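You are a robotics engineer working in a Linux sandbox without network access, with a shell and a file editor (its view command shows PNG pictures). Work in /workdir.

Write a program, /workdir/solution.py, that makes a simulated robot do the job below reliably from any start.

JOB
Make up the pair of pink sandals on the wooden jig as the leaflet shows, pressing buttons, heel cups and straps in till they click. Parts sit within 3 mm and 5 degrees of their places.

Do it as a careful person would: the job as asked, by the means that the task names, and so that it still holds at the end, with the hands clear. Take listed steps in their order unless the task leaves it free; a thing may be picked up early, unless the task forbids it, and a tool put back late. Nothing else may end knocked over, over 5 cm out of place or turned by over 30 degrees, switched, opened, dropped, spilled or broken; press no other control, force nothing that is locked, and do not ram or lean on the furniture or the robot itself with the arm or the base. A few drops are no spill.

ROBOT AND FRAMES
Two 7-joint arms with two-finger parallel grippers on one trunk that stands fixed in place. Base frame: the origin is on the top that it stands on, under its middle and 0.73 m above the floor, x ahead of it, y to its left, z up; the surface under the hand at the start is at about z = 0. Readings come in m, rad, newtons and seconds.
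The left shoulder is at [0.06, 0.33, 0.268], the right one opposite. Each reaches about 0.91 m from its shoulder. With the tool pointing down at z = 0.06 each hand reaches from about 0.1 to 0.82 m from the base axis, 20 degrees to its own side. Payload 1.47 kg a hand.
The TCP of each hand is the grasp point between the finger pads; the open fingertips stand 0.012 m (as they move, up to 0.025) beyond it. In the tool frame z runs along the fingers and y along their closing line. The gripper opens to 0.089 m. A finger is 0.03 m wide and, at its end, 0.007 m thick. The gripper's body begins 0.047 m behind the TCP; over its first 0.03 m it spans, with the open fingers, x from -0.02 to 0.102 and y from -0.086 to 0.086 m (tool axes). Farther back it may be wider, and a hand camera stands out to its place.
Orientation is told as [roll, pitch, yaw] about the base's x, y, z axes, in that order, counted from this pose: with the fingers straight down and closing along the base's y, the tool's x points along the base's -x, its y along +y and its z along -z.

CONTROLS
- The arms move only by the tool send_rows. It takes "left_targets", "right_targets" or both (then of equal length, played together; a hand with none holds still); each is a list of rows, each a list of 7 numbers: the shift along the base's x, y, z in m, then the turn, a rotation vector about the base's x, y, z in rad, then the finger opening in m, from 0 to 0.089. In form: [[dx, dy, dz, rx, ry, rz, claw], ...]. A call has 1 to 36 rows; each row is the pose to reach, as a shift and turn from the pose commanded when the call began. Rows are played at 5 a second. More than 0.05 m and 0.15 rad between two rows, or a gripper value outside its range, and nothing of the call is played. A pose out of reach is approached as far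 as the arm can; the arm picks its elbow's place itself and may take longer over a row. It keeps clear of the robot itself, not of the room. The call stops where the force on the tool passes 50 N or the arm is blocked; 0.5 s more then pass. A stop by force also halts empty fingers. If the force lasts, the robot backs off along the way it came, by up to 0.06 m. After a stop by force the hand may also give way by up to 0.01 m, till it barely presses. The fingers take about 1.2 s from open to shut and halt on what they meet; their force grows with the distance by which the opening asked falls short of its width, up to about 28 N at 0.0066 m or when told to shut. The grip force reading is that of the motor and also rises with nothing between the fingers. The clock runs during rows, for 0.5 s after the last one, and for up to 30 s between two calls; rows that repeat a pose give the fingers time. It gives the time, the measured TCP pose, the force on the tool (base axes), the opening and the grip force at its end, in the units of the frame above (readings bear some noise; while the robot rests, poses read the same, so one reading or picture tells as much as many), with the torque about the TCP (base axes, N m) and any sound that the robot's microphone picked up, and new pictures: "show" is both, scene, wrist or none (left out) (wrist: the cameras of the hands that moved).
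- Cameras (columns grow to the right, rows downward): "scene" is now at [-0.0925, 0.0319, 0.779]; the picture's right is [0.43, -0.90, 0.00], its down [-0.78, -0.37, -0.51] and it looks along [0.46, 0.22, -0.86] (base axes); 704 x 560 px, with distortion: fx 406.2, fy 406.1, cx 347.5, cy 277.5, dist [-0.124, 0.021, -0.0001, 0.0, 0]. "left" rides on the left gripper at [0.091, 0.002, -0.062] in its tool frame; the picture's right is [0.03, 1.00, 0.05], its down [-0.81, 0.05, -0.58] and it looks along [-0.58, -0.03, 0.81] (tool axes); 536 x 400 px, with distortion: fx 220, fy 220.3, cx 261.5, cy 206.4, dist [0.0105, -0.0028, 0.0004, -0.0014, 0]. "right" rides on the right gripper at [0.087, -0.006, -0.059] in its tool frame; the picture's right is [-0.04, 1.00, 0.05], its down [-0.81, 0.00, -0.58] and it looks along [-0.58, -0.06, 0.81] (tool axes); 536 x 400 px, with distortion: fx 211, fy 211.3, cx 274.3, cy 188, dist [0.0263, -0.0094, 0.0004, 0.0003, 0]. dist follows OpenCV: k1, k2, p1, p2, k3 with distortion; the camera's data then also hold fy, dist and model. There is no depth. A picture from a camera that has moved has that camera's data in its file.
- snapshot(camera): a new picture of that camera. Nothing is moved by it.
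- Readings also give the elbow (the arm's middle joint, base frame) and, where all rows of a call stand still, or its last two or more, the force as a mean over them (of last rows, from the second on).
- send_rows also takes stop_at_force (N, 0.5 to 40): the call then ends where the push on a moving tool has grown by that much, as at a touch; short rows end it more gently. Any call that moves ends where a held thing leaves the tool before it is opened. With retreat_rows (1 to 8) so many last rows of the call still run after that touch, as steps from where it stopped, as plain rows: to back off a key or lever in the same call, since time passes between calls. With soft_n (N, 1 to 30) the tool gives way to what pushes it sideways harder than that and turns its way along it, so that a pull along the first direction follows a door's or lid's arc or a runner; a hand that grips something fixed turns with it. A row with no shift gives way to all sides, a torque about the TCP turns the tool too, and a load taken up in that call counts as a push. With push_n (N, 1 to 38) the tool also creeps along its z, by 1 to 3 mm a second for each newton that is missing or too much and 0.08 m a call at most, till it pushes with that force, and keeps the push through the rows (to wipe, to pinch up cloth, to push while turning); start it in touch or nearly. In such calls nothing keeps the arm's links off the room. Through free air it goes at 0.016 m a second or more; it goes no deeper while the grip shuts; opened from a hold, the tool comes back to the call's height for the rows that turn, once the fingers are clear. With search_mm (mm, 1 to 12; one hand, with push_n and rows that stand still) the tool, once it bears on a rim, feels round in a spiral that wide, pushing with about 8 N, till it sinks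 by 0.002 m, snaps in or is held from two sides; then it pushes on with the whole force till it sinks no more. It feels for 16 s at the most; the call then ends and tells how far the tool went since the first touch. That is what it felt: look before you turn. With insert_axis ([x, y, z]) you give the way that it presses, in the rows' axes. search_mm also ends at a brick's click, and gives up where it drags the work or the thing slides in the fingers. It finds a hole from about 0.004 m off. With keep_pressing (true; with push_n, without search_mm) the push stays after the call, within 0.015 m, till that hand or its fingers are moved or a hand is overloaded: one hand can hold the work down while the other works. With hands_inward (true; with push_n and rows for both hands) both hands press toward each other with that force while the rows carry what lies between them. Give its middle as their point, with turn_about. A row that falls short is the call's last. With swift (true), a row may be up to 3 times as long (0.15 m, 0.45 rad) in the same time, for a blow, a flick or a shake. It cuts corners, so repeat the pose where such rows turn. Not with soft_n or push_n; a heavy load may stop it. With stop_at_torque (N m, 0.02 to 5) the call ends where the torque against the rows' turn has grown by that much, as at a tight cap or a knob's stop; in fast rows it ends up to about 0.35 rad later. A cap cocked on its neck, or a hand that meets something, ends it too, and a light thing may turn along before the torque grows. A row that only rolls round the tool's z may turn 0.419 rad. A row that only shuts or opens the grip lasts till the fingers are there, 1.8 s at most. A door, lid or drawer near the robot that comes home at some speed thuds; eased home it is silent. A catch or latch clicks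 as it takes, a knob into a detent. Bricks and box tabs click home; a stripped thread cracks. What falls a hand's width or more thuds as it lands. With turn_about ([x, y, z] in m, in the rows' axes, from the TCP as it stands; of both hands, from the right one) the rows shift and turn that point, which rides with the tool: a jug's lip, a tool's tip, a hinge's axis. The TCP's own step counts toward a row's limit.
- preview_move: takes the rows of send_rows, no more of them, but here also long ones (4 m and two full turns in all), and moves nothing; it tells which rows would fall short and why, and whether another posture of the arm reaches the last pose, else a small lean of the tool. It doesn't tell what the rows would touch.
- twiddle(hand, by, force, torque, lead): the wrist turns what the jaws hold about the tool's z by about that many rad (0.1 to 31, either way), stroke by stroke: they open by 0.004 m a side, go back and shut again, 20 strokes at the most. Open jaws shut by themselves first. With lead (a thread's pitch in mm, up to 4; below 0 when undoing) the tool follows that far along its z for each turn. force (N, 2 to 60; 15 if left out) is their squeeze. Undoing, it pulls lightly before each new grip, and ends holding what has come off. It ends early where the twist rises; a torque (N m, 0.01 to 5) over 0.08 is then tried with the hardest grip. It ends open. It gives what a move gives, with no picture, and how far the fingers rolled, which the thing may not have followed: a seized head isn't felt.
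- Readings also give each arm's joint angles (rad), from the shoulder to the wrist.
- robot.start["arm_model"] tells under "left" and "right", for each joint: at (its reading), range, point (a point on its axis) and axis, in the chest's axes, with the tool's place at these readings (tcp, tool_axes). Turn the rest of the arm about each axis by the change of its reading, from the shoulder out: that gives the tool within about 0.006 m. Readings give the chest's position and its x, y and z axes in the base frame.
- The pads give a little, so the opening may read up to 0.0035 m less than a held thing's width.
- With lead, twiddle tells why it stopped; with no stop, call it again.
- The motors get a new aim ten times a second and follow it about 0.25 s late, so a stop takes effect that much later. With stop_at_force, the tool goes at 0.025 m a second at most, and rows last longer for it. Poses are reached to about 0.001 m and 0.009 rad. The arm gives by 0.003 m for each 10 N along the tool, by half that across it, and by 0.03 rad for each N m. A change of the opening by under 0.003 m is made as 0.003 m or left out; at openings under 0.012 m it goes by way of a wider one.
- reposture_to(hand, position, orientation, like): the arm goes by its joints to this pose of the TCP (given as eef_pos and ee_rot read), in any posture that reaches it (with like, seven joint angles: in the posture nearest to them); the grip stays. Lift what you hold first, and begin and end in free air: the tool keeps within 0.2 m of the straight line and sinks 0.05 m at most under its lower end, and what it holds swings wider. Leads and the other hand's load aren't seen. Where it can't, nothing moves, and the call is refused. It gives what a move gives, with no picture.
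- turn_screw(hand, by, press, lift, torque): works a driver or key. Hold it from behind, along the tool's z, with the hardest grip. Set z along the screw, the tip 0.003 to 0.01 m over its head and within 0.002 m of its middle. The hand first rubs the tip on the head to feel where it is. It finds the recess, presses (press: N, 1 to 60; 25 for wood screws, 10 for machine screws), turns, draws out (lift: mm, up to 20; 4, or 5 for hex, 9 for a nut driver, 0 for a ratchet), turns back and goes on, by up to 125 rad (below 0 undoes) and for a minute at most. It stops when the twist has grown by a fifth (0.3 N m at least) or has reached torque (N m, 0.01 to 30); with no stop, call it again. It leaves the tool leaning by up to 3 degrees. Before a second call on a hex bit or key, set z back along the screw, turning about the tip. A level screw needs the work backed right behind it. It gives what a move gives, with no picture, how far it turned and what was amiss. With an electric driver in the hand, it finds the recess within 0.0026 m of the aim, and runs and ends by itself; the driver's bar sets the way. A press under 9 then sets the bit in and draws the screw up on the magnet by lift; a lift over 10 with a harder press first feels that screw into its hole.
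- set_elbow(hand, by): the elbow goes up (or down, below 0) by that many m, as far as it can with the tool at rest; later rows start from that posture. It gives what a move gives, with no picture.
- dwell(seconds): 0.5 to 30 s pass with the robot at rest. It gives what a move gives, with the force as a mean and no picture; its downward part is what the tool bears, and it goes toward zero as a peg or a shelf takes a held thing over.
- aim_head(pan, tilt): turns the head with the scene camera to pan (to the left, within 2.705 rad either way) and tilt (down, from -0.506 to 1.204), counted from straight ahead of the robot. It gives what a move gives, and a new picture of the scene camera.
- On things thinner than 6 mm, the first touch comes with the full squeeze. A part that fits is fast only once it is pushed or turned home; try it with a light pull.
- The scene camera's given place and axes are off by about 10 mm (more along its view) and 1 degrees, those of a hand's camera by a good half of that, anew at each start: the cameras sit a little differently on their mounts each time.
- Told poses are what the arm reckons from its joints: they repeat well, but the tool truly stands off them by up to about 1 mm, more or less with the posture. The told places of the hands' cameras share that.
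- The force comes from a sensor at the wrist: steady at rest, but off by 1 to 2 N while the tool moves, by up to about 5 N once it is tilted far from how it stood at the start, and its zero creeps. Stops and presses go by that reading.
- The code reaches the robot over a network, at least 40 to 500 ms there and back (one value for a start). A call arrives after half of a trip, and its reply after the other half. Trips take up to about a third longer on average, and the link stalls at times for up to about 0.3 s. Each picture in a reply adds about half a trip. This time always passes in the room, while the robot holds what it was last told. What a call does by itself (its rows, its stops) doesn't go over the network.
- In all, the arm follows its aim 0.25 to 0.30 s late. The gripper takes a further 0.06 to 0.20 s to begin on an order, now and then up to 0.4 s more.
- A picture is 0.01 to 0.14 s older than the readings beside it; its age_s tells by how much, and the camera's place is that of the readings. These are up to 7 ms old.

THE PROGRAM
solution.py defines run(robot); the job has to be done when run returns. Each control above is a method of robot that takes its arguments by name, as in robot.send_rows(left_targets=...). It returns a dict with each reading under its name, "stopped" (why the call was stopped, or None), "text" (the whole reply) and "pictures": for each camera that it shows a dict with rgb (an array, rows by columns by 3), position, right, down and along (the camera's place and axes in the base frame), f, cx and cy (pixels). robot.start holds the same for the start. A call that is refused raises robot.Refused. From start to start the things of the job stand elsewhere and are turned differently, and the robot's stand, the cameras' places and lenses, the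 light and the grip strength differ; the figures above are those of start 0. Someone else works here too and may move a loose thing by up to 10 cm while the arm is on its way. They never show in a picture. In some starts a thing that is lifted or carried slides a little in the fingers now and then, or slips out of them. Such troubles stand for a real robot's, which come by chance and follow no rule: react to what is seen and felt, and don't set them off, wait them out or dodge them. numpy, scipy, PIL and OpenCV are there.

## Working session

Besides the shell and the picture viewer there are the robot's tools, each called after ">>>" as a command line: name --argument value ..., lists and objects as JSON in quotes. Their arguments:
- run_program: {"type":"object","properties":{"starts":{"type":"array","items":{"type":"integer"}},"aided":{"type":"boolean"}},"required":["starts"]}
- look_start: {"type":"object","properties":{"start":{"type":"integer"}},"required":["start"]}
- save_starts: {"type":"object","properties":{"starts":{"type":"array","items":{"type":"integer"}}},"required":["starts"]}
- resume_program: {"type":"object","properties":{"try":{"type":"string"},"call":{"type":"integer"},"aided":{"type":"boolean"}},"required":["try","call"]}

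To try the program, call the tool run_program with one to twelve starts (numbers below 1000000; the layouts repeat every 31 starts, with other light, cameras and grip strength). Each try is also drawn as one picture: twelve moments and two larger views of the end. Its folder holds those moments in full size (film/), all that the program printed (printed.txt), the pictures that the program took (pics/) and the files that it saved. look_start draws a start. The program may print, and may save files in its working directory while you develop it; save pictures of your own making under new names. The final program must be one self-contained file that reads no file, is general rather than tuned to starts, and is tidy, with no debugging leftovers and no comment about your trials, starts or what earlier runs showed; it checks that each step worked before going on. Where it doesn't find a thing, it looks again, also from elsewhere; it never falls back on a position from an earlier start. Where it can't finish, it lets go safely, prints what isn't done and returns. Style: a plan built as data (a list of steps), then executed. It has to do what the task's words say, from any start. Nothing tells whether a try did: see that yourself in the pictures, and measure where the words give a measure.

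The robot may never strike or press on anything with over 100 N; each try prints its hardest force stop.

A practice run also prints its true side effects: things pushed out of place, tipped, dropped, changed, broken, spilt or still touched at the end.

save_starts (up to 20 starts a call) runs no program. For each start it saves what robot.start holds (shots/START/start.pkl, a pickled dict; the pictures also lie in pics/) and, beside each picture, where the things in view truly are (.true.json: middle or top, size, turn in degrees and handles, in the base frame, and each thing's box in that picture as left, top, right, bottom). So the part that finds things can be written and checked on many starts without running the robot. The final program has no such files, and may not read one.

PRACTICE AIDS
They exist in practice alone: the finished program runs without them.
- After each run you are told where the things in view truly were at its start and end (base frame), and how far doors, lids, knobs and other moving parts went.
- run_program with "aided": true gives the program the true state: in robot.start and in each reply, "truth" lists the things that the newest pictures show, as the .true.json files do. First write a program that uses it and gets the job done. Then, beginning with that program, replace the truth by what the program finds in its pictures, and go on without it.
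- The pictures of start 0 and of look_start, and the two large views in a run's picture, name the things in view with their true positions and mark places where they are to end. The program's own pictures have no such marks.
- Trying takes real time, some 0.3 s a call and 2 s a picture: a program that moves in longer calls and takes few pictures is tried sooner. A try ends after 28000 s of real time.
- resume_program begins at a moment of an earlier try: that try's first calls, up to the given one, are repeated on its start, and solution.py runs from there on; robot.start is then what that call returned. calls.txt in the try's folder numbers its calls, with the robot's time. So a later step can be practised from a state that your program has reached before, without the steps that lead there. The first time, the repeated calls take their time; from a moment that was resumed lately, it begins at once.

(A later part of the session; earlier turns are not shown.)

```bash
cd /workdir && cat src/00_head.py src/10_mesh.py src/11_shapes.py
```

```text
"""Makes up the pair of pink sandals on the wooden jig.

The hand cameras are calibrated from a survey of the bench. Every part is then found by fitting its
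shape to the pictures, measured again in the fingers, set on its seat and checked there. The left
hand assembles; the right one hands over what lies beyond the left one's reach.
"""
import itertools

import cv2
import numpy as np
from scipy.optimize import least_squares
from scipy.spatial import cKDTree
from scipy.spatial.transform import Rotation

MM, DEG = 0.001, np.pi / 180
X, Y, Z = np.eye(3)
norm = np.linalg.norm


# ---------------------------------------------------------------- poses (4 x 4 matrices)

def rot(vector):
    return cv2.Rodrigues(np.array(vector, float))[0]


def rotvec(matrix):
    return Rotation.from_matrix(matrix[:3, :3]).as_rotvec()


def frame(place=(0, 0, 0), axes=np.eye(3)):
    pose = np.eye(4)
    pose[:3, :3], pose[:3, 3] = axes, place
    return pose


def inv(pose):
    return frame(-pose[:3, :3].T @ pose[:3, 3], pose[:3, :3].T)


def apply(pose, points):
    return np.asarray(points) @ pose[:3, :3].T + pose[:3, 3]


def nudged(pose, step):
    """The pose shifted by step[:3] and turned about its origin by step[3:], in base axes."""
    return frame(pose[:3, 3] + step[:3], rot(step[3:6]) @ pose[:3, :3])


def gap(goal, pose):
    """The step that nudges pose into goal."""
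    return np.r_[goal[:3, 3] - pose[:3, 3], rotvec(goal[:3, :3] @ pose[:3, :3].T)]


def raised(pose, height):
    return frame(pose[:3, 3] + Z * height, pose[:3, :3])


def at_height(pose, height):
    return raised(pose, height - pose[2, 3])


def unit(vectors):
    return vectors / np.maximum(norm(vectors, axis=-1, keepdims=True), 1e-12)


def bearing(vector):
    return np.arctan2(vector[1], vector[0])


def wrapped(angle):
    return (angle + np.pi) % (2 * np.pi) - np.pi


# ---------------------------------------------------------------- shapes

# For each material, the mix of red, green and blue in which it stands out from what lies around it.
CHANNELS = {"pink": (.6, -1, .4), "teal": (-.8, .6, .2), "cork": (.8, 0, -.8), "cream": (.5, .3, -.3),
            "black": (-.7, -.7, -.6), "white": (0, .4, .3), "gold": (.3, .4, -.7), "hole": (-.3, -.3, 0),
            "wood": (.8, 0, -.8), "line": (-.6, -.6, 0), "unseen": (0, 0, 0)}
MATERIALS = list(CHANNELS)
MIXES = np.array(list(CHANNELS.values()), np.float32)


class Shape:
    """A rigid thing, given in mm: lofts through convex sections, and flat marks that face upward.

    A loft is of one material, or has one for each side of its sections.
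    """

    def __init__(self, lofts, marks=()):
        points, faces, stuff = [], [], []
        for material, sections in lofts:
            sections = np.array(sections, float)
            count, corners = sections.shape[:2]
            index = np.arange(count * corners).reshape(count, corners)
            beside = np.roll(index, -1, 1)
            loft = [np.stack([index[:-1], beside[:-1], beside[1:]], -1).reshape(-1, 3),
                    np.stack([index[:-1], beside[1:], index[1:]], -1).reshape(-1, 3),
                    [index[0, [0, k + 1, k]] for k in range(1, corners - 1)],
                    [index[-1, [0, k, k + 1]] for k in range(1, corners - 1)]]
            loft, flat = np.vstack(loft), sections.reshape(-1, 3)
            if np.linalg.det(flat[loft]).sum() < 0:
                loft = loft[:, ::-1]
            faces += list(loft + len(points))
            coat = np.resize([MATERIALS.index(name) for name in material.split()], corners)
            stuff += list(coat) * (2 * count - 2) + [coat[0]] * (2 * corners - 4)
            points += list(flat)
        self.solid = np.array(points) * MM
        sides = {}
        for number, face in enumerate(faces):
            for k in range(3):
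                sides[face[k - 1], face[k]] = number
        edges = [(a, b, face, sides[b, a], stuff[face]) for (a, b), face in sides.items() if a < b]
        for material, loop in marks:
            index = len(points) + np.arange(len(loop))
            edges += [(a, b, -1, -1, MATERIALS.index(material)) for a, b in zip(index, np.roll(index, -1))]
            points += list(loop)
        self.points, self.faces, self.stuff = np.array(points) * MM, np.array(faces), np.array(stuff)
        self.edges = np.array(edges)
        a, b, c = self.points[self.faces].transpose(1, 0, 2)
        normals = unit(np.cross(b - a, c - a))
        self.creases = (normals[self.edges[:, 2]] * normals[self.edges[:, 3]]).sum(1) < 0.4
        self.middle = (self.solid.min(0) + self.solid.max(0)) / 2
        self.radius = norm(self.solid - self.middle, axis=1).max()


def oblong(x, y, z, length, width):
    return [(x + i * length / 2, y + j * width / 2, z) for i, j in ((1, 1), (-1, 1), (-1, -1), (1, -1))]


def circle(x, y, z, radius, corners=16):
    return [(x + radius * np.cos(a), y + radius * np.sin(a), z)
            for a in np.arange(corners) * 2 * np.pi / corners + np.pi / 2]


# The kit at scale 1, in mm, for the left sandal: x runs from the heel to the toe, y to the outer side.
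OUTLINE = np.array([
    (-87.3, 1.0), (-85.2, 11.5), (-79.4, 20.4), (-70.5, 26.4), (-60, 27.9), (-45, 28.4), (-30, 29.3),
    (-15, 29.8), (-2, 31.1), (12, 33.5), (28, 35.2), (43, 34.8), (57.1, 30.8), (70.3, 23.2), (80.4, 13.6),
    (85.8, 4.6), (87.7, -4), (85.7, -12.9), (79.3, -21.4), (68.2, -29), (55.1, -33.6), (41, -35.3),
    (27, -33.9), (12, -30.1), (0.1, -26), (-9, -23.5), (-17, -23), (-30, -24.3), (-45, -25.8), (-60, -26.3),
    (-70.6, -25.1), (-79.7, -18.8), (-85.3, -9.7)])
THICKNESS = {"jig": 14.0, "outsole": 8.3, "midsole": 12.8, "footbed": 8.8}
DOWELS, DOWEL_TOP = [(-58.1, 0.7), (18.3, 0.7)], 36.4
JIG_SIZE, SANDAL_OFFSET = (210.3, 236.2), 59.95
TAB_DEPTH, CUP_RADIUS, CUP_TAB = 7.6, 20.85, 17.85
STRAPS = {"buckle strap": dict(at=(-6.8, 3.25), span=20.87, rise=35.9, top=44.5),
          "flower strap": dict(at=(42.15, -0.2), span=28.68, rise=23.6, top=33.6)}
SOLES = ("outsole", "midsole", "footbed")
UPPERS = ("heel cup", "buckle strap", "flower strap")
LEFT, RIGHT = 1, -1


def outline(side):
    """The sole's rim as a smooth loop that begins and ends at the heel."""
    ahead = np.roll(OUTLINE, -1, 0)
    halfway = (9 * (OUTLINE + ahead) - np.roll(OUTLINE, 1, 0) - np.roll(ahead, -1, 0)) / 16
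    return np.stack([halfway, ahead], 1).reshape(-1, 2) * (1, side)


def sole_shape(kind, side):
    rim, top = outline(side), THICKNESS[kind]
    body = [[(*a, 0), (*a, top), (*b, top), (*b, 0)] for a, b in zip(rim[:len(OUTLINE)], rim[::-1])]
    if kind == "outsole":
        profile = (top, 3.05), (DOWEL_TOP - 2.5, 3.05), (DOWEL_TOP, 2)
        dowels = [("white", [circle(x, y * side, z, radius, 10) for z, radius in profile]) for x, y in DOWELS]
        return Shape([("black", body)] + dowels)
    holes = [circle(x, y * side, top, 3.35) for x, y in DOWELS]
    if kind == "footbed":
        x, y = DOWELS[0]
        holes.append(oblong(x - CUP_RADIUS, y * side, top, 3.8, 10.8))
        for sign in (1, -1):
            holes.append(oblong(x + CUP_TAB, y * side + sign * CUP_RADIUS, top, 10.8, 3.8))
            holes += [oblong(strap["at"][0], strap["at"][1] * side + sign * strap["span"], top, 14.8, 3.8)
                      for strap in STRAPS.values()]
    return Shape([("cork" if kind == "midsole" else "cream", body)], [("hole", hole) for hole in holes])


def jig_shape():
    top = THICKNESS["jig"]
    lines = [("line", [(x, y + side * SANDAL_OFFSET, top) for x, y in outline(side)]) for side in (LEFT, RIGHT)]
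    return Shape([("wood", [oblong(-0.3, 0, z, *JIG_SIZE) for z in (0, top)])], lines)


def tab(x, y, length, width):
    taper = (2.6, 2) if length > width else (2, 2.6)
    return "pink", [oblong(x, y, 0, length, width), oblong(x, y, -4.6, length, width),
                    oblong(x, y, -TAB_DEPTH, length - taper[0], width - taper[1])]


def strap_shape(kind):
    span, rise, top = (STRAPS[kind][key] for key in ("span", "rise", "top"))
    angles = np.linspace(0, np.pi, 23)
    arch = np.c_[np.cos(angles), np.sin(angles)]
    arch /= (abs(arch) ** 2.5).sum(1, keepdims=True) ** 0.4
    normals = unit(np.sign(arch) * abs(arch) ** 1.5 / (span, rise))
    band = [[(x, *(point + normal * out)) for x, out, _ in oblong(0, 0, 0, 19, 4.2)]
            for point, normal in zip(arch * (span, rise), normals)]
    if kind == "buckle strap":
        ornament = "gold", [oblong(0, 0, z, 17.9, 19.3) for z in (37, top)]
    else:
        ornament = "white", [circle(0, 0, z, radius, 12) for z, radius in ((25.9, 10.6), (32.2, 10.6), (top, 8.2))]
    return Shape([("pink", band), ornament, tab(0, span, 13.9, 3.3), tab(0, -span, 13.9, 3.3)])


def cup_shape():
    angles = np.r_[0, 0, np.linspace(0, np.pi, 15), np.pi, np.pi] + np.pi / 2
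    normals = np.c_[np.cos(angles), np.sin(angles)]
    path = normals * CUP_RADIUS + np.outer(np.r_[24, 12, np.zeros(15), 12, 24], (1, 0))
    heights = np.interp(path[:, 0], (-CUP_RADIUS, 0, 24), (34.2, 30.4, 18.6))
    wall = [[(*(point + normal * out), z)
             for z, out in ((0, -2), (0, 2), (top, 1.8), (top + 1, 1.2), (top + 1, -1.2), (top, -1.8))]
            for point, normal, top in zip(path, normals, heights)]
    return Shape([("pink pink white white white pink", wall), tab(-CUP_RADIUS, 0, 3.2, 10),
                  tab(CUP_TAB, CUP_RADIUS, 10, 3.2), tab(CUP_TAB, -CUP_RADIUS, 10, 3.2)])


def button_shape():
    return Shape([("teal", [circle(0, 0, z, radius, 20) for z, radius in ((0, 11.6), (7, 11.6), (9, 8), (9.7, 3))])])


# Shapes by kind and side; the side is 0 for parts that fit either sandal.
SHAPES = {(kind, side): sole_shape(kind, side) for kind in SOLES for side in (LEFT, RIGHT)}
SHAPES.update({(kind, 0): strap_shape(kind) for kind in STRAPS})
SHAPES.update({("heel cup", 0): cup_shape(), ("button", 0): button_shape(), ("jig", 0): jig_shape()})

WIDE_OPEN = 0.089


def fingertip(opening):
    """How far beyond the TCP the fingers end: they swing forward on their links as they close."""
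    return np.sqrt(0.055 ** 2 - (opening / 2 - 0.009) ** 2) - 0.030


def hand_shape(opening):
    """What the gripper hides from its own camera, in the tool's frame."""
    tip, inner = fingertip(opening) / MM, opening / MM / 2
    lofts = [("unseen", [oblong(0, 0, -44, 44, 70), oblong(0, 0, -70, 70, 100), oblong(0, 0, -130, 80, 110)])]
    for sign in (1, -1):
        profile = (tip + 1.5, 0, 8), (tip - 18, 0, 10), (tip - 30, 0, 17), (tip - 52, 0, 35), (tip - 68, -20, 35)
        finger = [oblong(0, sign * (inner + (a + b) / 2), z, 33, b - a + 1) for z, a, b in profile]
        lofts.append(("unseen", finger + [oblong(0, sign * 35, -95, 33, 60)]))
    return Shape(lofts)
```

```bash
cd /workdir && cat src/20_arm.py src/25_view.py
```

```text
# ---------------------------------------------------------------- arms

DOWN = np.diag([-1.0, 1.0, -1.0])


class Setback(Exception):
    """An action did not go as it should; the step is begun again from a fresh look."""


class Arm:
    """One arm with its camera. Poses are true ones: the readings, corrected by the calibration."""

    def __init__(self, robot, name):
        self.robot, self.name = robot, name
        start = robot.start
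        chest = frame(start["chest position"], np.array(start["chest axes"]).T)
        model = start["arm_model"][name]
        self.zero, self.limits = np.array(model["at"]), np.array(model["range"]).T + [[0.07], [-0.07]]
        self.pivots, self.axes = apply(chest, model["point"]), unit(model["axis"] @ chest[:3, :3].T)
        self.home = chest @ frame(model["tcp"], rot(rotvec(np.array(model["tool_axes"]).T)))
        self.shoulder = self.pivots[0]
        self.joint_errors, self.gains = np.zeros(7), np.ones(3, np.float32)
        self.read(start)
        self.aim, self.claw = self.told, min(self.opening, WIDE_OPEN)
        self.mount = self.told_mount = inv(self.told) @ told_camera(start["pictures"][name])

    def read(self, reply):
        self.joints = np.array(reply[self.name + "_joint angles"])
        turn = Rotation.from_euler("xyz", reply[self.name + "_ee_rot"]).as_matrix()
        self.told = frame(reply[self.name + "_eef_pos"], turn @ DOWN)
        self.opening, self.force = reply[self.name + "_width"], np.array(reply[self.name + "_ft_force"])
        self.stopped, self.clicked = reply["stopped"], "click" in reply["text"]

    @property
    def pose(self):
        return nudged(self.told, self.chain(self.joints)[2] @ self.joint_errors)

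    def chain(self, joints):
        """The tool's pose, the joints' places and the Jacobian at these joint angles."""
        turn, shift, pivots, axes = np.eye(3), np.zeros(3), np.zeros((7, 3)), np.zeros((7, 3))
        for k in range(7):
            pivots[k], axes[k] = turn @ self.pivots[k] + shift, turn @ self.axes[k]
            turn = turn @ rot(self.axes[k] * (joints[k] - self.zero[k]))
            shift = pivots[k] - turn @ self.pivots[k]
        tool = frame(shift, turn) @ self.home
        return tool, pivots, np.r_[np.cross(axes, tool[:3, 3] - pivots).T, axes.T]

    def solve(self, goal, joints):
        """Joint angles for the goal, found from the given ones with the elbow kept up; or None."""
        low, high = self.limits
        joints = np.clip(joints, low, high)
        for count in range(40):
            tool, _, jacobian = self.chain(joints)
            weights = np.array([1, 1, 1, .2, .2, .2])
            error, jacobian = gap(goal, tool) * weights, jacobian * weights[:, None]
            wish = -0.5 * joints[2] * np.eye(7)[2] * (count < 20)
            for _ in range(2):
                step = wish + jacobian.T @ np.linalg.solve(jacobian @ jacobian.T + 1e-4 * np.eye(6),
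                                                           error - jacobian @ wish)
                held = ((joints <= low) & (step < 0)) | ((joints >= high) & (step > 0))
                jacobian[:, held] = 0
            if abs(step).max() < 0.002:
                break
            joints = np.clip(joints + step * min(1, 0.5 / abs(step).max()), low, high)
        return joints if norm(error) < 0.001 and joints[3] > 0.62 and abs(joints[4]) < 2.2 else None

    def stretch(self, goal):
        """About how far the wrist is from the shoulder with the tool at the goal."""
        knuckle = apply(goal, (0, 0, -0.247)) - self.shoulder
        outward = unit(knuckle * (1, 1, 0))
        return norm(knuckle - 0.076 * unit(outward - goal[:3, 2] * (outward @ goal[:3, 2])))

    def posture(self, goal):
        """Comfortable joint angles for the goal, or None."""
        if not 0.1 < self.stretch(goal) < 0.66:
            return None
        heading = bearing(apply(goal, (0, 0, -0.247)) - self.shoulder)
        seed = np.array([heading * self.axes[0, 2], 0.2, 0, 2, 0, 1.2, 0])
        roll = wrapped(bearing(goal[:3, 0]) - bearing(self.chain(seed)[0][:3, 0]))
        roll *= np.sign(self.chain(seed)[2][5, 6])
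        rolls = [roll] if abs(roll) < 2.2 else [roll, roll - np.sign(roll) * 2 * np.pi]
        found = [self.solve(goal, np.r_[seed[:6], roll]) for roll in rolls]
        found = [joints for joints in found if joints is not None]
        return min(found, key=lambda q: abs(q[2]) + 0.06 * abs(q[6] - self.joints[6]), default=None)

    def rows(self, path, pace):
        """Rows through the poses of the path, at most pace metres apart, and the aims that they stand for."""
        error = self.chain(self.joints)[2] @ self.joint_errors
        aims, last = [], self.aim
        for pose in path:
            step = gap(nudged(pose, -error), last)
            count = int(max(norm(step[:3]) / pace, norm(step[3:]) / 0.145)) + 1
            aims += [nudged(last, step * (k + 1) / count) for k in range(count)]
            last = aims[-1]
        return aims

    def move(self, *path, claw=None, pace=0.048, rest=0, **options):
        """Moves in straight lines through the poses; tells whether it got through without a stop."""
        if claw is not None:
            self.claw = float(np.clip(claw, 0, WIDE_OPEN))
        aims = self.rows(path, pace) or [self.aim]
        aims += aims[-1:] * rest
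        for first in range(0, len(aims), 36):
            batch = aims[first:first + 36]
            rows = [[*map(float, gap(aim, self.aim)), self.claw] for aim in batch]
            self.read(self.robot.send_rows(**{self.name + "_targets": rows}, **options))
            lag = gap(batch[-1], self.told)
            kept = not self.stopped and "push_n" not in options and norm(lag[:3]) < 0.012 and norm(lag[3:]) < 0.04
            self.aim = batch[-1] if kept else self.told
            if self.stopped:
                return False
        return True

    def can_follow(self, path):
        rows = [[*map(float, gap(aim, self.aim)), self.claw] for aim in self.rows(path, 0.048)]
        rows = rows[::-1][::len(rows) // 36 + 1][::-1]
        return "fall short" not in self.robot.preview_move(**{self.name + "_targets": rows})["text"]

    def swing(self, goal, joints):
        """Goes to the goal by the joints, into the posture nearest to the given one."""
        angles = Rotation.from_matrix(goal[:3, :3] @ DOWN).as_euler("xyz")
        self.read(self.robot.reposture_to(hand=self.name, position=goal[:3, 3].tolist(),
                                          orientation=angles.tolist(), like=joints.tolist()))
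        self.aim = self.told

    def facing(self, target, distance, yaw, lean):
        """The tool pose in which the camera looks at the target, leaning from straight down toward yaw."""
        axis = self.mount[:3, 2]
        turn = rot(Z * yaw) @ rot(Y * (np.arctan2(-axis[0], axis[2]) - lean)) @ DOWN
        return frame(target - turn @ apply(self.mount, Z * distance), turn)

    def look(self):
        return View(self, self.robot.snapshot(camera=self.name)["pictures"][self.name])


# ---------------------------------------------------------------- pictures and calibration

def told_camera(picture):
    return frame(picture["position"], rot(rotvec(np.c_[picture["right"], picture["down"], picture["along"]])))


class View:
    """A hand camera's picture, freed of lens distortion, and where it was taken from."""

    def __init__(self, arm, picture):
        self.arm, self.opening = arm, arm.opening
        self.lens = np.array([[picture["f"], 0, picture["cx"] - 0.5],
                              [0, picture.get("fy", picture["f"]), picture["cy"] - 0.5], [0, 0, 1]])
        height, width = picture["rgb"].shape[:2]
        warp = cv2.initUndistortRectifyMap(self.lens, np.array(picture.get("dist", np.zeros(5))), None,
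                                           self.lens, (width, height), cv2.CV_32FC1)
        self.raw = cv2.remap(picture["rgb"], *warp, cv2.INTER_CUBIC, borderMode=cv2.BORDER_REPLICATE)
        self.filled = (warp[0] > 0) & (warp[0] < width - 1) & (warp[1] > 0) & (warp[1] < height - 1)
        self.told = told_camera(picture) @ inv(arm.told_mount)
        self.jacobian = arm.chain(arm.joints)[2]
        self.features = None
        self.update()

    def update(self):
        """Takes up the arm's present calibration."""
        self.tool = nudged(self.told, self.jacobian @ self.arm.joint_errors)
        self.pose = self.tool @ self.arm.mount
        self.eye = self.pose[:3, 3]
        self.rgb = cv2.GaussianBlur(self.raw * self.arm.gains, (0, 0), 0.6)
        free = self.filled & (self.shadow(hand_shape(self.opening), self.tool, 1) == 0)
        self.free = cv2.erode(free.astype(np.uint8), np.ones((5, 5)), borderValue=0)

    def project(self, points):
        seen = (points - self.eye) @ (self.pose[:3, :3] @ self.lens.T)
        return seen[..., :2] / np.maximum(seen[..., 2:], 1e-3)

    def rays(self, pixels):
        return np.c_[pixels, np.ones(len(pixels))] @ np.linalg.inv(self.lens).T @ self.pose[:3, :3].T

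    def shows(self, pixels):
        shown = (pixels > 0).all(-1) & (pixels < np.array(self.free.shape[::-1]) - 1).all(-1)
        columns, rows = pixels[shown].round().astype(int).T
        shown[shown] = self.free[rows, columns] > 0
        return shown

    def shadow(self, shape, pose, scale):
        """The pixels that the shape would cover."""
        mask = np.zeros(self.raw.shape[:2], np.uint8)
        points = apply(pose, shape.points * scale)
        front = np.linalg.det((points - self.eye)[shape.faces]) < 0
        for corners in (self.project(points).clip(-2000, 2000) * 8).round().astype(np.int32)[shape.faces[front]]:
            cv2.fillConvexPoly(mask, corners, 1, shift=3)
        return mask


def feature_tracks(views):
    """Spots seen in three views or more: for each sighting its view, its spot and its camera ray."""
    for view in views:
        if view.features is None:
            sift = cv2.SIFT_create(nfeatures=1000, contrastThreshold=0.012, enable_precise_upscale=True)
            spots, looks = sift.detectAndCompute(cv2.cvtColor(view.raw, cv2.COLOR_RGB2GRAY), view.free)
            rays = view.rays(np.array([spot.pt for spot in spots])) @ view.pose[:3, :3]
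            view.features = rays, np.sqrt(looks / looks.sum(1, keepdims=True))
    groups = {}
    for (i, one), (j, other) in itertools.combinations(enumerate(views), 2):
        likeness = one.features[1] @ other.features[1].T
        a, b = np.arange(len(likeness)), likeness.argmax(1)
        clear = (likeness.argmax(0)[b] == a) & (1 - likeness[a, b] < 0.65 * (1 - np.partition(likeness, -2)[:, -2]))
        a, b = a[clear], b[clear]
        u, v = one.features[0][a] @ one.pose[:3, :3].T, other.features[0][b] @ other.pose[:3, :3].T
        across, base = np.cross(u, v), other.eye - one.eye
        depths = [(np.cross(base, ray) * across).sum(1) / ((across ** 2).sum(1) + 1e-12) for ray in (v, u)]
        meet = (abs(unit(across) @ base) < 0.03) & (np.minimum(*depths) > 0.06) & (np.maximum(*depths) < 0.8)
        for p, q in zip(a[meet], b[meet]):
            group = groups.get((i, p), {(i, p)}) | groups.get((j, q), {(j, q)})
            groups.update(dict.fromkeys(group, group))
    tracks = sorted({tuple(sorted(group)) for group in groups.values()})
    tracks = [track for track in tracks if 3 <= len(track) == len(dict(track))]
    if len(tracks) < 30:
        raise Setback("the pictures have too little in common to calibrate the cameras")
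    seen_in, spot, number = np.array([(i, k, p) for k, track in enumerate(tracks) for i, p in track]).T
    return seen_in, spot, np.array([views[i].features[0][p] for i, p in zip(seen_in, number)])


def calibrate(arms, views):
    """Finds how each camera sits on its hand and how far the joints misread; returns the spots located."""
    seen_in, spot, rays = feature_tracks(views)
    spreads = np.r_[[0.02] * 3, [0.03] * 3, [0.0008] * 7]
    firsts = np.flatnonzero(np.diff(spot, prepend=-1))

    def settings(state):
        return {arm: (nudged(arm.told_mount, values[:6]), values[6:])
                for arm, values in zip(arms, state.reshape(len(arms), -1) * spreads)}

    def locate(state):
        setting = settings(state)
        cameras = np.array([nudged(view.told, view.jacobian @ setting[view.arm][1]) @ setting[view.arm][0]
                            for view in views])[seen_in]
        turns, eyes = cameras[:, :3, :3], cameras[:, :3, 3]
        sight = unit(np.einsum("nij,nj->ni", turns, rays))
        across = (np.eye(3) - sight[:, :, None] * sight[:, None]) * ((weights / depths) ** 2)[:, None, None]
        hold = np.add.reduceat(across, firsts) + 1e-9 * np.eye(3)
        places = np.linalg.solve(hold, np.add.reduceat(across @ eyes[:, :, None], firsts))[:, :, 0]
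        seen = np.einsum("nji,nj->ni", turns, places[spot] - eyes)
        depth = np.maximum(seen[:, 2], 0.03)
        return (seen[:, :2] / depth[:, None] - rays[:, :2]) * views[0].lens[0, 0], depth, places, hold

    state, weights, depths = np.zeros(len(arms) * len(spreads)), np.ones(len(spot)), np.full(len(spot), 0.3)
    for spread in (16, 8, 4, 2, 1, .6, .5):
        misses, depths, _, _ = locate(state)
        weights = (1 + (misses ** 2).sum(1) / spread ** 2) ** -0.5
        state = least_squares(lambda s: np.r_[(locate(s)[0] * weights[:, None]).ravel(), 0.4 * s], state,
                              max_nfev=3).x
    for arm, (mount, joint_errors) in settings(state).items():
        arm.mount, arm.joint_errors = mount, joint_errors
    for view in views:
        view.update()
    misses, _, places, hold = locate(state)
    agreed = np.add.reduceat(norm(misses, axis=1) < 0.8, firsts) >= 3
    return places[agreed & (np.linalg.eigvalsh(hold)[:, 0] > 0.3)]
```

```bash
cd /workdir && cat src/30_fit.py dev/rec.py dev/mech.py build.py ed.py lst.py mos.py
```

```text
# ---------------------------------------------------------------- fitting shapes to pictures

def first_hits(rays, triangles):
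    """For rays from the origin: at what multiple each first meets a triangle, and which one."""
    a, b, c = triangles.transpose(1, 0, 2)
    walls = np.cross(a, b), np.cross(b, c), np.cross(c, a)
    volume = (walls[0] * c).sum(1)
    facing = np.flatnonzero(volume < 0)
    if not len(facing):
        return np.full(len(rays), np.inf), np.zeros(len(rays), int)
    u, v, w = (rays @ wall[facing].T for wall in walls)
    reach = np.where((u <= 0) & (v <= 0) & (w <= 0), volume[facing] / np.minimum(u + v + w, -1e-20), np.inf)
    return reach.min(1), facing[reach.argmin(1)]


class Contour:
    """Points along those edges of a shape that a view shows, about three pixels apart."""

    def __init__(self, view, shape, pose, scale, screens):
        self.view = view
        seen = apply(pose, shape.points * scale) - view.eye
        triangles = seen[shape.faces]
        front = np.linalg.det(triangles) < 0
        a, b, left, right, stuff = shape.edges.T
        mark = left < 0
        rim = front[left] != front[right]
        seam = (shape.stuff[left] != shape.stuff[right]) & ~rim
        flip = np.where(rim, front[right], shape.stuff[right] > shape.stuff[left])
        stuff = np.where(flip, shape.stuff[right], stuff)
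        drawn = np.where(mark, seen[a] @ pose[:3, 2] < 0, rim | ((shape.creases | seam) & front[left]))
        depth = seen @ view.pose[:3, 2]
        drawn &= (np.minimum(depth[a], depth[b]) > 0.02) & (stuff != MATERIALS.index("unseen"))
        a, b = np.where(flip, b, a)[drawn], np.where(flip, a, b)[drawn]
        pixels = view.project(seen + view.eye)
        along = pixels[b] - pixels[a]
        ends = np.r_[0, np.cumsum(np.minimum(norm(along, axis=1), 400))]
        stations = np.arange(1, ends[-1], max(3, ends[-1] / 450))
        edge = np.searchsorted(ends, stations) - 1
        share = ((stations - ends[edge]) / (ends[edge + 1] - ends[edge]))[:, None]
        points = shape.points[a[edge]] * (1 - share) + shape.points[b[edge]] * share
        outward = unit(along[edge]) @ [[0, 1], [-1, 0]]
        stuff, mark, rim = stuff[drawn][edge], (mark | seam)[drawn][edge], rim[drawn][edge]
        rays = apply(pose, points * scale) - view.eye
        pixels = view.project(rays + view.eye)
        keep = view.shows(pixels)
        keep[keep] = first_hits(rays[keep], triangles)[0] > 0.994
        beyond = view.rays(pixels + 1.5 * outward) * (rays @ view.pose[:3, 2])[:, None]
        for screen in screens:
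            for probe in (beyond, 2 * rays - beyond):
                keep[keep] = first_hits(probe[keep], screen - view.eye)[0] > 0.97
        reach, face = first_hits(beyond[keep], triangles)
        self.points, self.outward, self.stuff = points[keep], outward[keep], stuff[keep]
        self.signed = mark[keep] | (rim[keep] & (np.isinf(reach) | (shape.stuff[face] != self.stuff)))
        self.pixels = pixels[keep]

    def search(self, span):
        """Looks across the contour for the picture's edges: sets their offsets and their clarity."""
        steps = np.arange(-span - 2, span + 2.1, 0.5)
        spots = self.pixels[:, None] + steps[:, None] * self.outward[:, None]
        aside = (self.outward @ [[0, 1], [-1, 0]])[:, None]
        colours = sum(cv2.remap(self.view.rgb, (spots + k * aside).astype(np.float32), None, cv2.INTER_LINEAR,
                                borderMode=cv2.BORDER_REPLICATE) for k in (-1, 0, 1)) / 3
        mix = np.where(self.signed[:, None], MIXES[self.stuff], (.4, .3, .2))
        level = (colours * mix[:, None]).sum(2)
        fall = level[:, 1:-5] + level[:, 2:-4] - level[:, 4:-2] - level[:, 5:-1]
        ridge = 2 * level[:, 3:-3] - 2 * np.maximum(level[:, :-6], level[:, 6:])
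        line = (self.stuff == MATERIALS.index("line"))[:, None]
        strength = np.where(line, ridge, np.where(self.signed[:, None], fall, abs(fall)))
        crest = np.where(line, 2 * level[:, 3:-3] - level[:, :-6] - level[:, 6:], strength)
        light = colours.mean((1, 2))[:, None] + 25
        clarity = np.tanh(np.maximum(strength[:, 1:-1] - 3, 0) / (0.2 * light))
        before, peak, after = crest[:, :-2], crest[:, 1:-1], crest[:, 2:]
        clarity *= (peak >= before) & (peak > after)
        steps = steps[4:-4]
        best = np.arange(len(level)), (clarity / (1 + (steps / span) ** 2)).argmax(1)
        bend = np.minimum(before[best] - 2 * peak[best] + after[best], -1e-6)
        self.offsets = steps[best[1]] + np.clip(0.25 * (before[best] - after[best]) / bend, -.25, .25)
        self.clarity = clarity[best]

    def misses(self, pose, scale):
        pixels = self.view.project(apply(pose, self.points * scale))
        return ((pixels - self.pixels) * self.outward).sum(1) - self.offsets


def contours(views, shape, pose, scale, span, screens=()):
    found = [Contour(view, shape, pose, scale, screens) for view in views]
    found = [contour for contour in found if len(contour.points) > 5]
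    for contour in found:
        contour.search(span)
    return found


class Fit:
    """The pose in which a shape's edges best meet those in the views.

    slack: how far the guess may be off, as shifts and turns along the given axes, then in scale.
    score: the share of the shape's visible edges that the pictures bear out.
    """

    def __init__(self, views, shape, guess, scale, slack, spans=(7, 4, 2.5, 1.5), screens=(), axes=np.eye(3),
                 begin=None):
        def posed(state):
            step = state * slack
            return nudged(guess, np.r_[axes @ step[:3], axes @ step[3:6]]), scale * (1 + step[6])

        def misses(state):
            return np.concatenate([contour.misses(*posed(state)) for contour in found])

        slack, state = np.array(slack, float), np.zeros(7)
        self.pose, self.scale, self.score, self.count = guess, scale, 0.0, 0
        for span in spans:
            found = contours(views, shape, *posed(state), span, screens)
            if not found:
                return
            clarity = np.concatenate([contour.clarity for contour in found])
            trust = np.concatenate([np.where(contour.signed, 1, 0.4) for contour in found])
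            miss = misses(state)
            slope = np.stack([(misses(state + 0.01 * e) - miss) / 0.01 for e in np.eye(7)], 1)
            step = np.zeros(7)
            for spread in span * np.array([1, .6, .4, .3, .25, .25]):
                weight = clarity * trust / (1 + ((miss + slope @ step) / spread) ** 2)
                step = -np.linalg.solve(slope.T * weight @ slope + np.eye(7), slope.T @ (weight * miss) + state)
            state = state + step
        met = np.minimum(clarity * 3, 1) * np.exp(-(misses(state) / 0.8) ** 2)
        self.pose, self.scale = posed(state)
        self.score, self.count = (met * trust).sum() / trust.sum(), len(met)


import pickle, time, traceback
np.set_printoptions(suppress=True, precision=2, linewidth=200)
LOG = open('log.txt', 'w')
def log(*a):
    print(f'[{Rec.n} t{Rec.t:.0f}]', *a, file=LOG, flush=True)
class Rec:
    n = 0; t = 0
    def __init__(s, r):
        s.r = r; s.start = r.start; s.Refused = r.Refused; s.f = open('rec.pkl', 'wb'); pickle.dump(('start', {}, dict(r.start)), s.f); Rec.truth = r.start.get('truth'); Rec.last = r.start
    def __getattr__(s, name):
        def call(**kw):
            try: r = getattr(s.r, name)(**kw)
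            except s.r.Refused as e:
                pickle.dump((name, kw, str(e)), s.f); log('REFUSED', name, str(e)); raise
            Rec.n += 1; Rec.t = r.get('t', Rec.t); pickle.dump((name, kw, dict(r)), s.f); s.f.flush()
            if r.get('pictures'): Rec.truth = r.get('truth')
            if 't' in r:
                Rec.last = r
                extra = [l for l in r['text'].split('\n') if not l.startswith(('t:', 'left_', 'right_', 'chest', 'head', 'left joints', 'right joints'))]
                if extra: log('  >', ' | '.join(extra)[:260])
            elif name == 'preview_move' and 'short' in r['text']: log('  >', r['text'][:200])
            return r
        return call
def run(robot):
    robot = Rec(robot); T = robot.start['truth']
    L, R = arms = Arm(robot, 'left'), Arm(robot, 'right')
    def spot(arm, az, r, z, rel, pitch): return frame(arm.shoulder*(1,1,0) + rot(Z*az*DEG)@(r,0,z), rot(Z*(az+rel)*DEG)@rot(Y*pitch*DEG)@DOWN)
    def travel(arm, goal, h=0.12, **kw):
        a = at_height(arm.pose, max(h, arm.pose[2,3])); b = at_height(goal, max(h, goal[2,3]))
        q = arm.posture(goal); qb = arm.solve(b, q); qa = arm.solve(a, arm.joints)
        n = int(max(abs(qb-qa).max()/.135, norm(b[:3,3]-a[:3,3])/.04))+1
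        path = [a]+[arm.chain(qa+(qb-qa)*k/n)[0] for k in range(1,n)]+[b, goal]
        t = Rec.t; ok = arm.can_follow(path); arm.move(*path, rest=1, **kw)
        log('travel', ok, 'dt %.1f'%(Rec.t-t), gap(goal, arm.pose)*1000, 'q', arm.joints, 'want', q)
    V = []
    for arm, m in ((R,-1),(L,1)):
        if arm is R: travel(L, spot(L, 50,.3,.32,-40,0))
        for az, r, z, rel, p in [(-45,.38,.28,30,0),(-40,.36,.2,110,30),(-10,.34,.26,180,15),(-20,.36,.2,250,30),(0,.36,.25,320,10),(35,.33,.3,320,0)]:
            travel(arm, spot(arm, az*m, r, z, rel*m, p)); V.append(arm.look())
    t = time.time(); cloud = calibrate(arms, V); log('cal', time.time()-t, len(cloud), [(gap(a.mount,a.told_mount)*1000, a.joint_errors*1000) for a in arms])
    def tr(name, i=0):
        k = [k for k in T if name in k['name']][i]; return k, frame(k['centre'], rot(Z*k['yaw']*DEG))
    s = tr('outsole')[0]['size'][0]/.175; z0 = tr('outsole')[0]['foot_top_z'][0]
    c = (tr('heel',0)[1]+tr('heel',1)[1])/2
    jig = max((Fit(V, SHAPES['jig',0], at_height(c@frame((x,0,0)), z0), s, [.01,.01,.003,0,0,.03,.01], spans=(9,7,4,2.5,1.5)) for x in np.arange(-.12,-.05,.015)), key=lambda f: f.score)
    log('jig', jig.score, jig.pose[:3,3]*1000, jig.scale*175, inv(jig.pose)@c[:,3]*1000); s = jig.scale; z0 = jig.pose[2,3]; J = jig.pose
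    arm = L; g = J@frame((-.06,0,.07), rot(Z*1.57)@DOWN); travel(arm, g)
    for w in (.06,.02,0): arm.move(claw=w, rest=1); arm.look(); log('w', arm.opening)
    for d in [.3,.6,.9,.6,.3,0,-.3]:
        arm.move(nudged(g, np.r_[d*MM,0,0,0,0,d*.005])); log('step', d, gap(arm.pose,g)*1000)
    for d in [10,0,10,0]:
        arm.move(raised(g,d*MM)); log('z', d, gap(arm.pose,g)*1000)
    arm.move(raised(g,-.04), stop_at_force=3, pace=.002); log('touch', (arm.pose[2,3]-z0-.014*s)*1000, fingertip(0), arm.force)
    arm.move(rest=1); log('still', (arm.pose[2,3]-z0-.014*s)*1000, arm.force)
    arm.move(g); log('back', gap(arm.pose,g)*1000)
    S = J@frame(np.array([0,SANDAL_OFFSET,14])*MM*s); base, bpose = SHAPES['jig',0], J
    sg = ((-23,2.6,2), 2.7, 54)
    for kind, side, name, i, at, (gp, gy, w), lead in [('outsole',1,'left black',0,(0,0,0),sg,12),('midsole',1,'left cork',0,(0,0,8.3),sg,28),('footbed',1,'left cream',0,(0,0,21.1),sg,15),
            ('button',0,'button',0,(*DOWELS[0],29.9),((0,0,2),0,23),6.5),('button',0,'button',2,(*DOWELS[1],29.9),((0,0,2),0,23),6.5),('heel cup',0,'heel',0,(*DOWELS[0],29.9),((6,0,8),0,46),7.6),
            ('buckle strap',0,'buckle',0,(*STRAPS['buckle strap']['at'],29.9),((0,0,38),0,19.3),7.6),('flower strap',0,'flower',1,(*STRAPS['flower strap']['at'],29.9),((0,0,26.3),0,21),7.6)]:
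        sh = SHAPES[kind,side]; k, P = tr(name,i); w *= MM*s
        if kind == 'button': P[:3,:3] = rot(Z*(bearing(P[:3,3]-arm.shoulder)+1.5))
        P = P@frame(-sh.middle*s); G = frame(np.array(gp)*MM*s+Z*fingertip(w), rot(Z*gy*DEG)@DOWN)
        log('=====', kind); travel(arm, raised(P@G,.06), claw=w+.02); v = arm.look()
        f = Fit([v], sh, P, s, [.003,.003,.0003,0,0,.03*(kind!='button'),0]); log('fit', f.score, gap(f.pose,P)*1000); P = f.pose
        arm.move(raised(P@G,.015)); arm.move(P@G, stop_at_force=6); log('down', gap(arm.pose,P@G)*1000, arm.force)
        arm.move(claw=0); log('grip', arm.opening*1000, w*1000, arm.force, Rec.last['left_gripper_force']); H = inv(arm.pose)@P
        goal = S@frame(np.array(at)*MM*s); lead *= MM*s
        for up in (.04,.003):
            if up > .01: travel(arm, raised(goal@inv(H), lead+up))
            else: arm.move(raised(goal@inv(H), lead+up), rest=1)
            v = arm.look(); f = Fit([v], sh, v.tool@H, s, [.002,.001,.001,.02,.04,.02*(kind!='button'),0], axes=v.tool[:3,:3])
            log('held', f.score, f.count, gap(inv(v.tool)@f.pose,H)*1000, 'vs nominal', gap(inv(v.tool)@f.pose,inv(G))*1000); H = inv(v.tool)@f.pose
            b = Fit([v], base, bpose, s, [.001,.001,.0005,0,0,.005,0], spans=(4,2.5,1.5), screens=[apply(f.pose,sh.points*s)[sh.faces]])
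            log('base', b.score, b.count, gap(b.pose,bpose)*1000)
            if up > .01 or side == 0: S = b.pose@inv(bpose)@S; bpose = b.pose; goal = S@frame(np.array(at)*MM*s)
        for up in ([lead*.6,.001,-.001] if side else [.005,.003,.002,.001,0,-.002,-.004,-.006,-.008,-.01]):
            ok = arm.move(raised(goal@inv(H), up), pace=.005, **({'stop_at_force':12} if side else {})); log('in', up*1000, gap(arm.pose@H,goal)*1000, arm.force)
            if not ok or arm.clicked or arm.force[2]>33: break
        arm.move(claw=w+.012); arm.move(raised(goal@inv(H),.07), rest=1); v = arm.look()
        f = Fit([v], sh, goal, s, [.002,.002,.001,0,0,.02*(kind!='button'),0], spans=(4,2.5,1.5)); log('after', f.score, gap(f.pose,goal)*1000, apply(f.pose,sh.middle*s)*1000, [(k['centre'],k['yaw'],k['tilt'],k['foot_top_z']) for k in Rec.truth if name in k['name']])
        if side: S = at_height(f.pose, S[2,3]); base, bpose = sh, at_height(f.pose, goal[2,3])
import glob,sys
# build.py [-n MAXPREFIX] [dev files...]
a=sys.argv[1:]; top='99'
if a[:1]==['-n']: top=a[1]; a=a[2:]
s=''.join(open(f).read() for f in sorted(glob.glob('src/*.py')) if f[4:6]<=top).rstrip('\n')+'\n'
for f in a: s+='\n\n'+open(f).read()
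open('solution.py','w').write(s); compile(s,'solution.py','exec'); print(s.count('\n'),'lines')
def sub(f,*pairs):
    s=open(f).read()
    for a,b in zip(pairs[::2],pairs[1::2]):
        assert s.count(a)==1,(f,s.count(a),a[:70])
        s=s.replace(a,b)
    open(f,'w').write(s)
import json,sys,pickle
for s in map(int,sys.argv[1:]):
    d=json.load(open(f'shots/{s}/pics/000_scene.true.json'))
    p=pickle.load(open(f'shots/{s}/start.pkl','rb'))
    print('== start',s,[k for k in d if k not in('things',)],p['left_eef_pos'],p['right_eef_pos'],p['head pan, tilt'])
    for t in d['things']:
        print('  %-22s'%t['name'],t['centre'],t['size'],t['yaw'],t['tilt'],t['foot_top_z'],{k:v for k,v in t.items() if k not in('name','centre','size','yaw','tilt','foot_top_z','box')} or '')
import sys,pickle,cv2,numpy as np
# mos.py out cols scale rot files...
out,cols,sc,rot=sys.argv[1],int(sys.argv[2]),float(sys.argv[3]),int(sys.argv[4])
ims=[]
for f in sys.argv[5:]:
    im=pickle.load(open(f,'rb'))['rgb'][...,::-1] if f.endswith('pkl') else cv2.imread(f)
    if rot: im=im[::-1,::-1]
    ims.append(cv2.resize(np.ascontiguousarray(im),None,fx=sc,fy=sc,interpolation=cv2.INTER_CUBIC if sc>=1 else cv2.INTER_AREA))
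H=max(i.shape[0] for i in ims);W=max(i.shape[1] for i in ims)
M=np.zeros((H*((len(ims)+cols-1)//cols),W*cols,3),np.uint8)
for k,i in enumerate(ims): M[k//cols*H:k//cols*H+i.shape[0],k%cols*W:k%cols*W+i.shape[1]]=i
cv2.imwrite(out,M)
```

```bash
cd /workdir && python3 lst.py 27 && cat mfit.py | head -60 && ls runs
```

```text
== start 27 ['time_s'] [0.3693, 0.4007, 0.3075] [0.3893, 0.0421, 0.2988] [0.384, 1.026]
  left black outsole     [0.433, 0.44, 0.013] [0.179, 0.072, 0.037] -23.0 0 [-0.006, 0.032] 
  left cork midsole      [0.298, 0.004, 0.001] [0.179, 0.072, 0.013] 167.0 0 [-0.006, 0.008] 
  left cream footbed     [0.48, 0.616, -0.001] [0.179, 0.072, 0.009] -26.0 0 [-0.006, 0.004] 
  right black outsole    [0.291, 0.101, 0.013] [0.179, 0.072, 0.037] -23.0 0 [-0.006, 0.032] 
  right cork midsole     [0.458, 0.529, 0.001] [0.179, 0.072, 0.013] 163.0 0 [-0.006, 0.008] 
  right cream footbed    [0.278, -0.098, -0.001] [0.179, 0.072, 0.009] 10.0 0 [-0.006, 0.004] 
  teal cushion button    [0.3, 0.461, -0.001] [0.024, 0.024, 0.01] -19.0 0 [-0.006, 0.004] 
  teal cushion button    [0.182, 0.265, -0.001] [0.024, 0.024, 0.01] 148.0 0 [-0.006, 0.004] 
  pink heel cup          [0.583, 0.416, 0.02] [0.048, 0.047, 0.043] -13.0 0 [-0.001, 0.042] 
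  pink buckle strap      [0.607, 0.497, 0.026] [0.02, 0.047, 0.053] -13.0 0 [-0.001, 0.052] 
  pink flower strap      [0.741, 0.479, 0.005] [0.022, 0.063, 0.042] 164.0 88 [-0.007, 0.016] 
  teal cushion button    [0.314, 0.189, -0.001] [0.024, 0.024, 0.01] 161.0 0 [-0.006, 0.004] 
  teal cushion button    [0.261, 0.294, -0.001] [0.024, 0.024, 0.01] 139.0 0 [-0.006, 0.004] 
  pink heel cup          [0.54, -0.114, 0.016] [0.048, 0.047, 0.043] 164.0 0 [-0.006, 0.037] 
  pink buckle strap      [0.484, -0.039, 0.026] [0.02, 0.047, 0.053] -13.0 0 [-0.001, 0.052] 
  pink flower strap      [0.463, -0.129, 0.02] [0.022, 0.063, 0.042] -13.0 0 [-0.001, 0.041] 
import pickle,sys
for f in('00_head','10_mesh','30_fit'): exec(open(f'src/{f}.py').read())
from scipy.interpolate import CubicSpline
np.set_printoptions(suppress=True,precision=2,linewidth=170)
class V0:
    def __init__(s,d,wb=(1,1,1)):
        s.raw=d['rgb'];s.rgb=cv2.GaussianBlur(d['rgb'].astype(np.float32)*np.float32(wb),(0,0),.6);s.K=d['K'];s.pose=frame(d['C'],d['R']);s.eye=d['C'];s.d=d
    def project(s,P):
        c=(P-s.eye)@s.pose[:3,:3]@s.K.T;return c[...,:2]/np.maximum(c[...,2:],1e-3)
    def rays(s,u): return np.c_[u,np.ones(len(u))]@np.linalg.inv(s.K).T@s.pose[:3,:3].T
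    def shows(s,u):
        ok=(u>4).all(1)&(u<[531,395]).all(1);i=u[ok].astype(int);ok[ok]=s.free[i[:,1],i[:,0]];return ok
def views(n):
    V=[V0(d) for d in pickle.load(open(f'cal_{n}.pkl','rb'))]
    g=np.percentile([v.rgb.mean(2) for v in V],75,axis=0); free=cv2.erode((g>.68*np.median(g)).astype(np.uint8),np.ones((9,9)))>0
    for v in V: v.free=free
    return V
def overlay(V,shape,pose,scale,size=400,screens=()):
    out=[]
    for v in V:
        u=v.project(apply(pose,shape.points*scale)).clip([0,0],[536,400]);c=(u.min(0)+u.max(0))/2;r=np.ptp(u,axis=0).max()/2+6;k=size/2/r
        M=np.array([[-k,0,size/2+k*c[0]],[0,-k,size/2+k*c[1]]]);im=cv2.warpAffine(v.raw[...,::-1].copy(),M,(size,size),flags=cv2.INTER_CUBIC)
        for q in contours([v],shape,pose,scale,2,screens):
            for p,sg in zip(q.pixels,q.signed): cv2.circle(im,tuple(np.round((M@np.r_[p,1])*8).astype(int)),8,(0,255,0) if sg else (255,255,0),-1,cv2.LINE_AA,3)
        out.append(im)
    return out
def sheet(ims,f,cols=4):
    ims=ims+[ims[0]*0]*(-len(ims)%cols);cv2.imwrite(f,np.vstack([np.hstack(ims[i:i+cols]) for i in range(0,len(ims),cols)]))
def learn(build,par,sets,sig=1.,spans=(6,4,3,2,2,1.5,1.5)):
    """sets: [views,pose,scale,arg,slack]"""
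    par=np.array(par,float);p0=par.copy();n=len(par);poses=[s[1] for s in sets]
    for span in spans:
        Js=[];rs=[];ws=[]
        for k,(V,_,sc,arg,sl) in enumerate(sets):
            sh=build(par,arg);dP=[(build(par+.02*e,arg).points-sh.points)/.02 for e in np.eye(n)]
            A=sh.points[sh.edges[:,0]];B=sh.points[sh.edges[:,1]]-A
            for c in contours(V,sh,poses[k],sc,span):
                d=c.points[:,None]-A;t=((d*B).sum(2)/np.maximum((B*B).sum(1),1e-14)).clip(0,1);e=norm(d-t[...,None]*B,axis=2).argmin(1);t=t[np.arange(len(e)),e][:,None]
                r=c.misses(poses[k],sc);P=c.points;J=np.zeros((len(r),n+6*len(sets)))
                for i in range(n):
                    c.points=P+.02*(dP[i][sh.edges[e,0]]*(1-t)+dP[i][sh.edges[e,1]]*t);J[:,i]=(c.misses(poses[k],sc)-r)/.02
                c.points=P
                for i in range(6): J[:,n+6*k+i]=(c.misses(nudged(poses[k],np.eye(6)[i]*1e-5),sc)-r)/1e-5
                Js.append(J);rs.append(r);ws.append(c.clarity*np.where(c.signed,1,.4))
        J=np.vstack(Js);r=np.concatenate(rs);w0=np.concatenate(ws);st=np.zeros(J.shape[1])
        pr=1/np.r_[np.ones(n)*sig,np.concatenate([s[4] for s in sets])]**2;x=np.r_[par-p0,np.concatenate([gap(p,s[1]) for p,s in zip(poses,sets)])]
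        for sp in span*np.array([1,.6,.4,.3,.3]):
            w=w0/(1+((r+J@st)/sp)**2);st=-np.linalg.solve(J.T*w@J+np.diag(pr),J.T@(w*r)+pr*x)
        par=par+st[:n];poses=[nudged(p,st[n+6*k:n+6*k+6]) for k,p in enumerate(poses)]
    print('med',np.median(abs(r[w0>.3])),'par',par.round(2).tolist())
    for p in poses: print('  ',p[:3,3]*1000,Rotation.from_matrix(p[:3,:3]).as_euler('ZXY',degrees=True))
    return par,poses
def tab(x,y,L,W,p):
    return 'pink',[oblong(x,y,0,L,W),oblong(x,y,-p[0],L,W),oblong(x,y,-p[1],L-p[2],W-p[3])]
def strap(p,kind):
    a,b,n,wall,wd,tl,tw=p[:7];t=np.linspace(0,np.pi,23);t=np.arctan2(np.sin(t),np.cos(t));r=(abs(np.cos(t))**n+abs(np.sin(t))**n)**(-1/n)
    c=np.c_[a*r*np.cos(t),b*r*np.sin(t)];nn=unit(np.c_[np.sign(c[:,0])*abs(c[:,0]/a)**(n-1)/a,abs(c[:,1]/b)**(n-1)/b])
    band=lambda x0,x1,r0,r1:[[(x,*(q+m*o)) for x,o in((x0,r0),(x1,r0),(x1,r1),(x0,r1))] for q,m in zip(c,nn)]
    L=[('pink',band(-wd/2,wd/2,-wall/2,wall/2))]+[tab(0,s*a,tl,tw,p[7:11]) for s in(1,-1)]
    z0,z1,u,v=p[11:15]
002_start1
004_start0
005_start1
005_start14
005_start28
```

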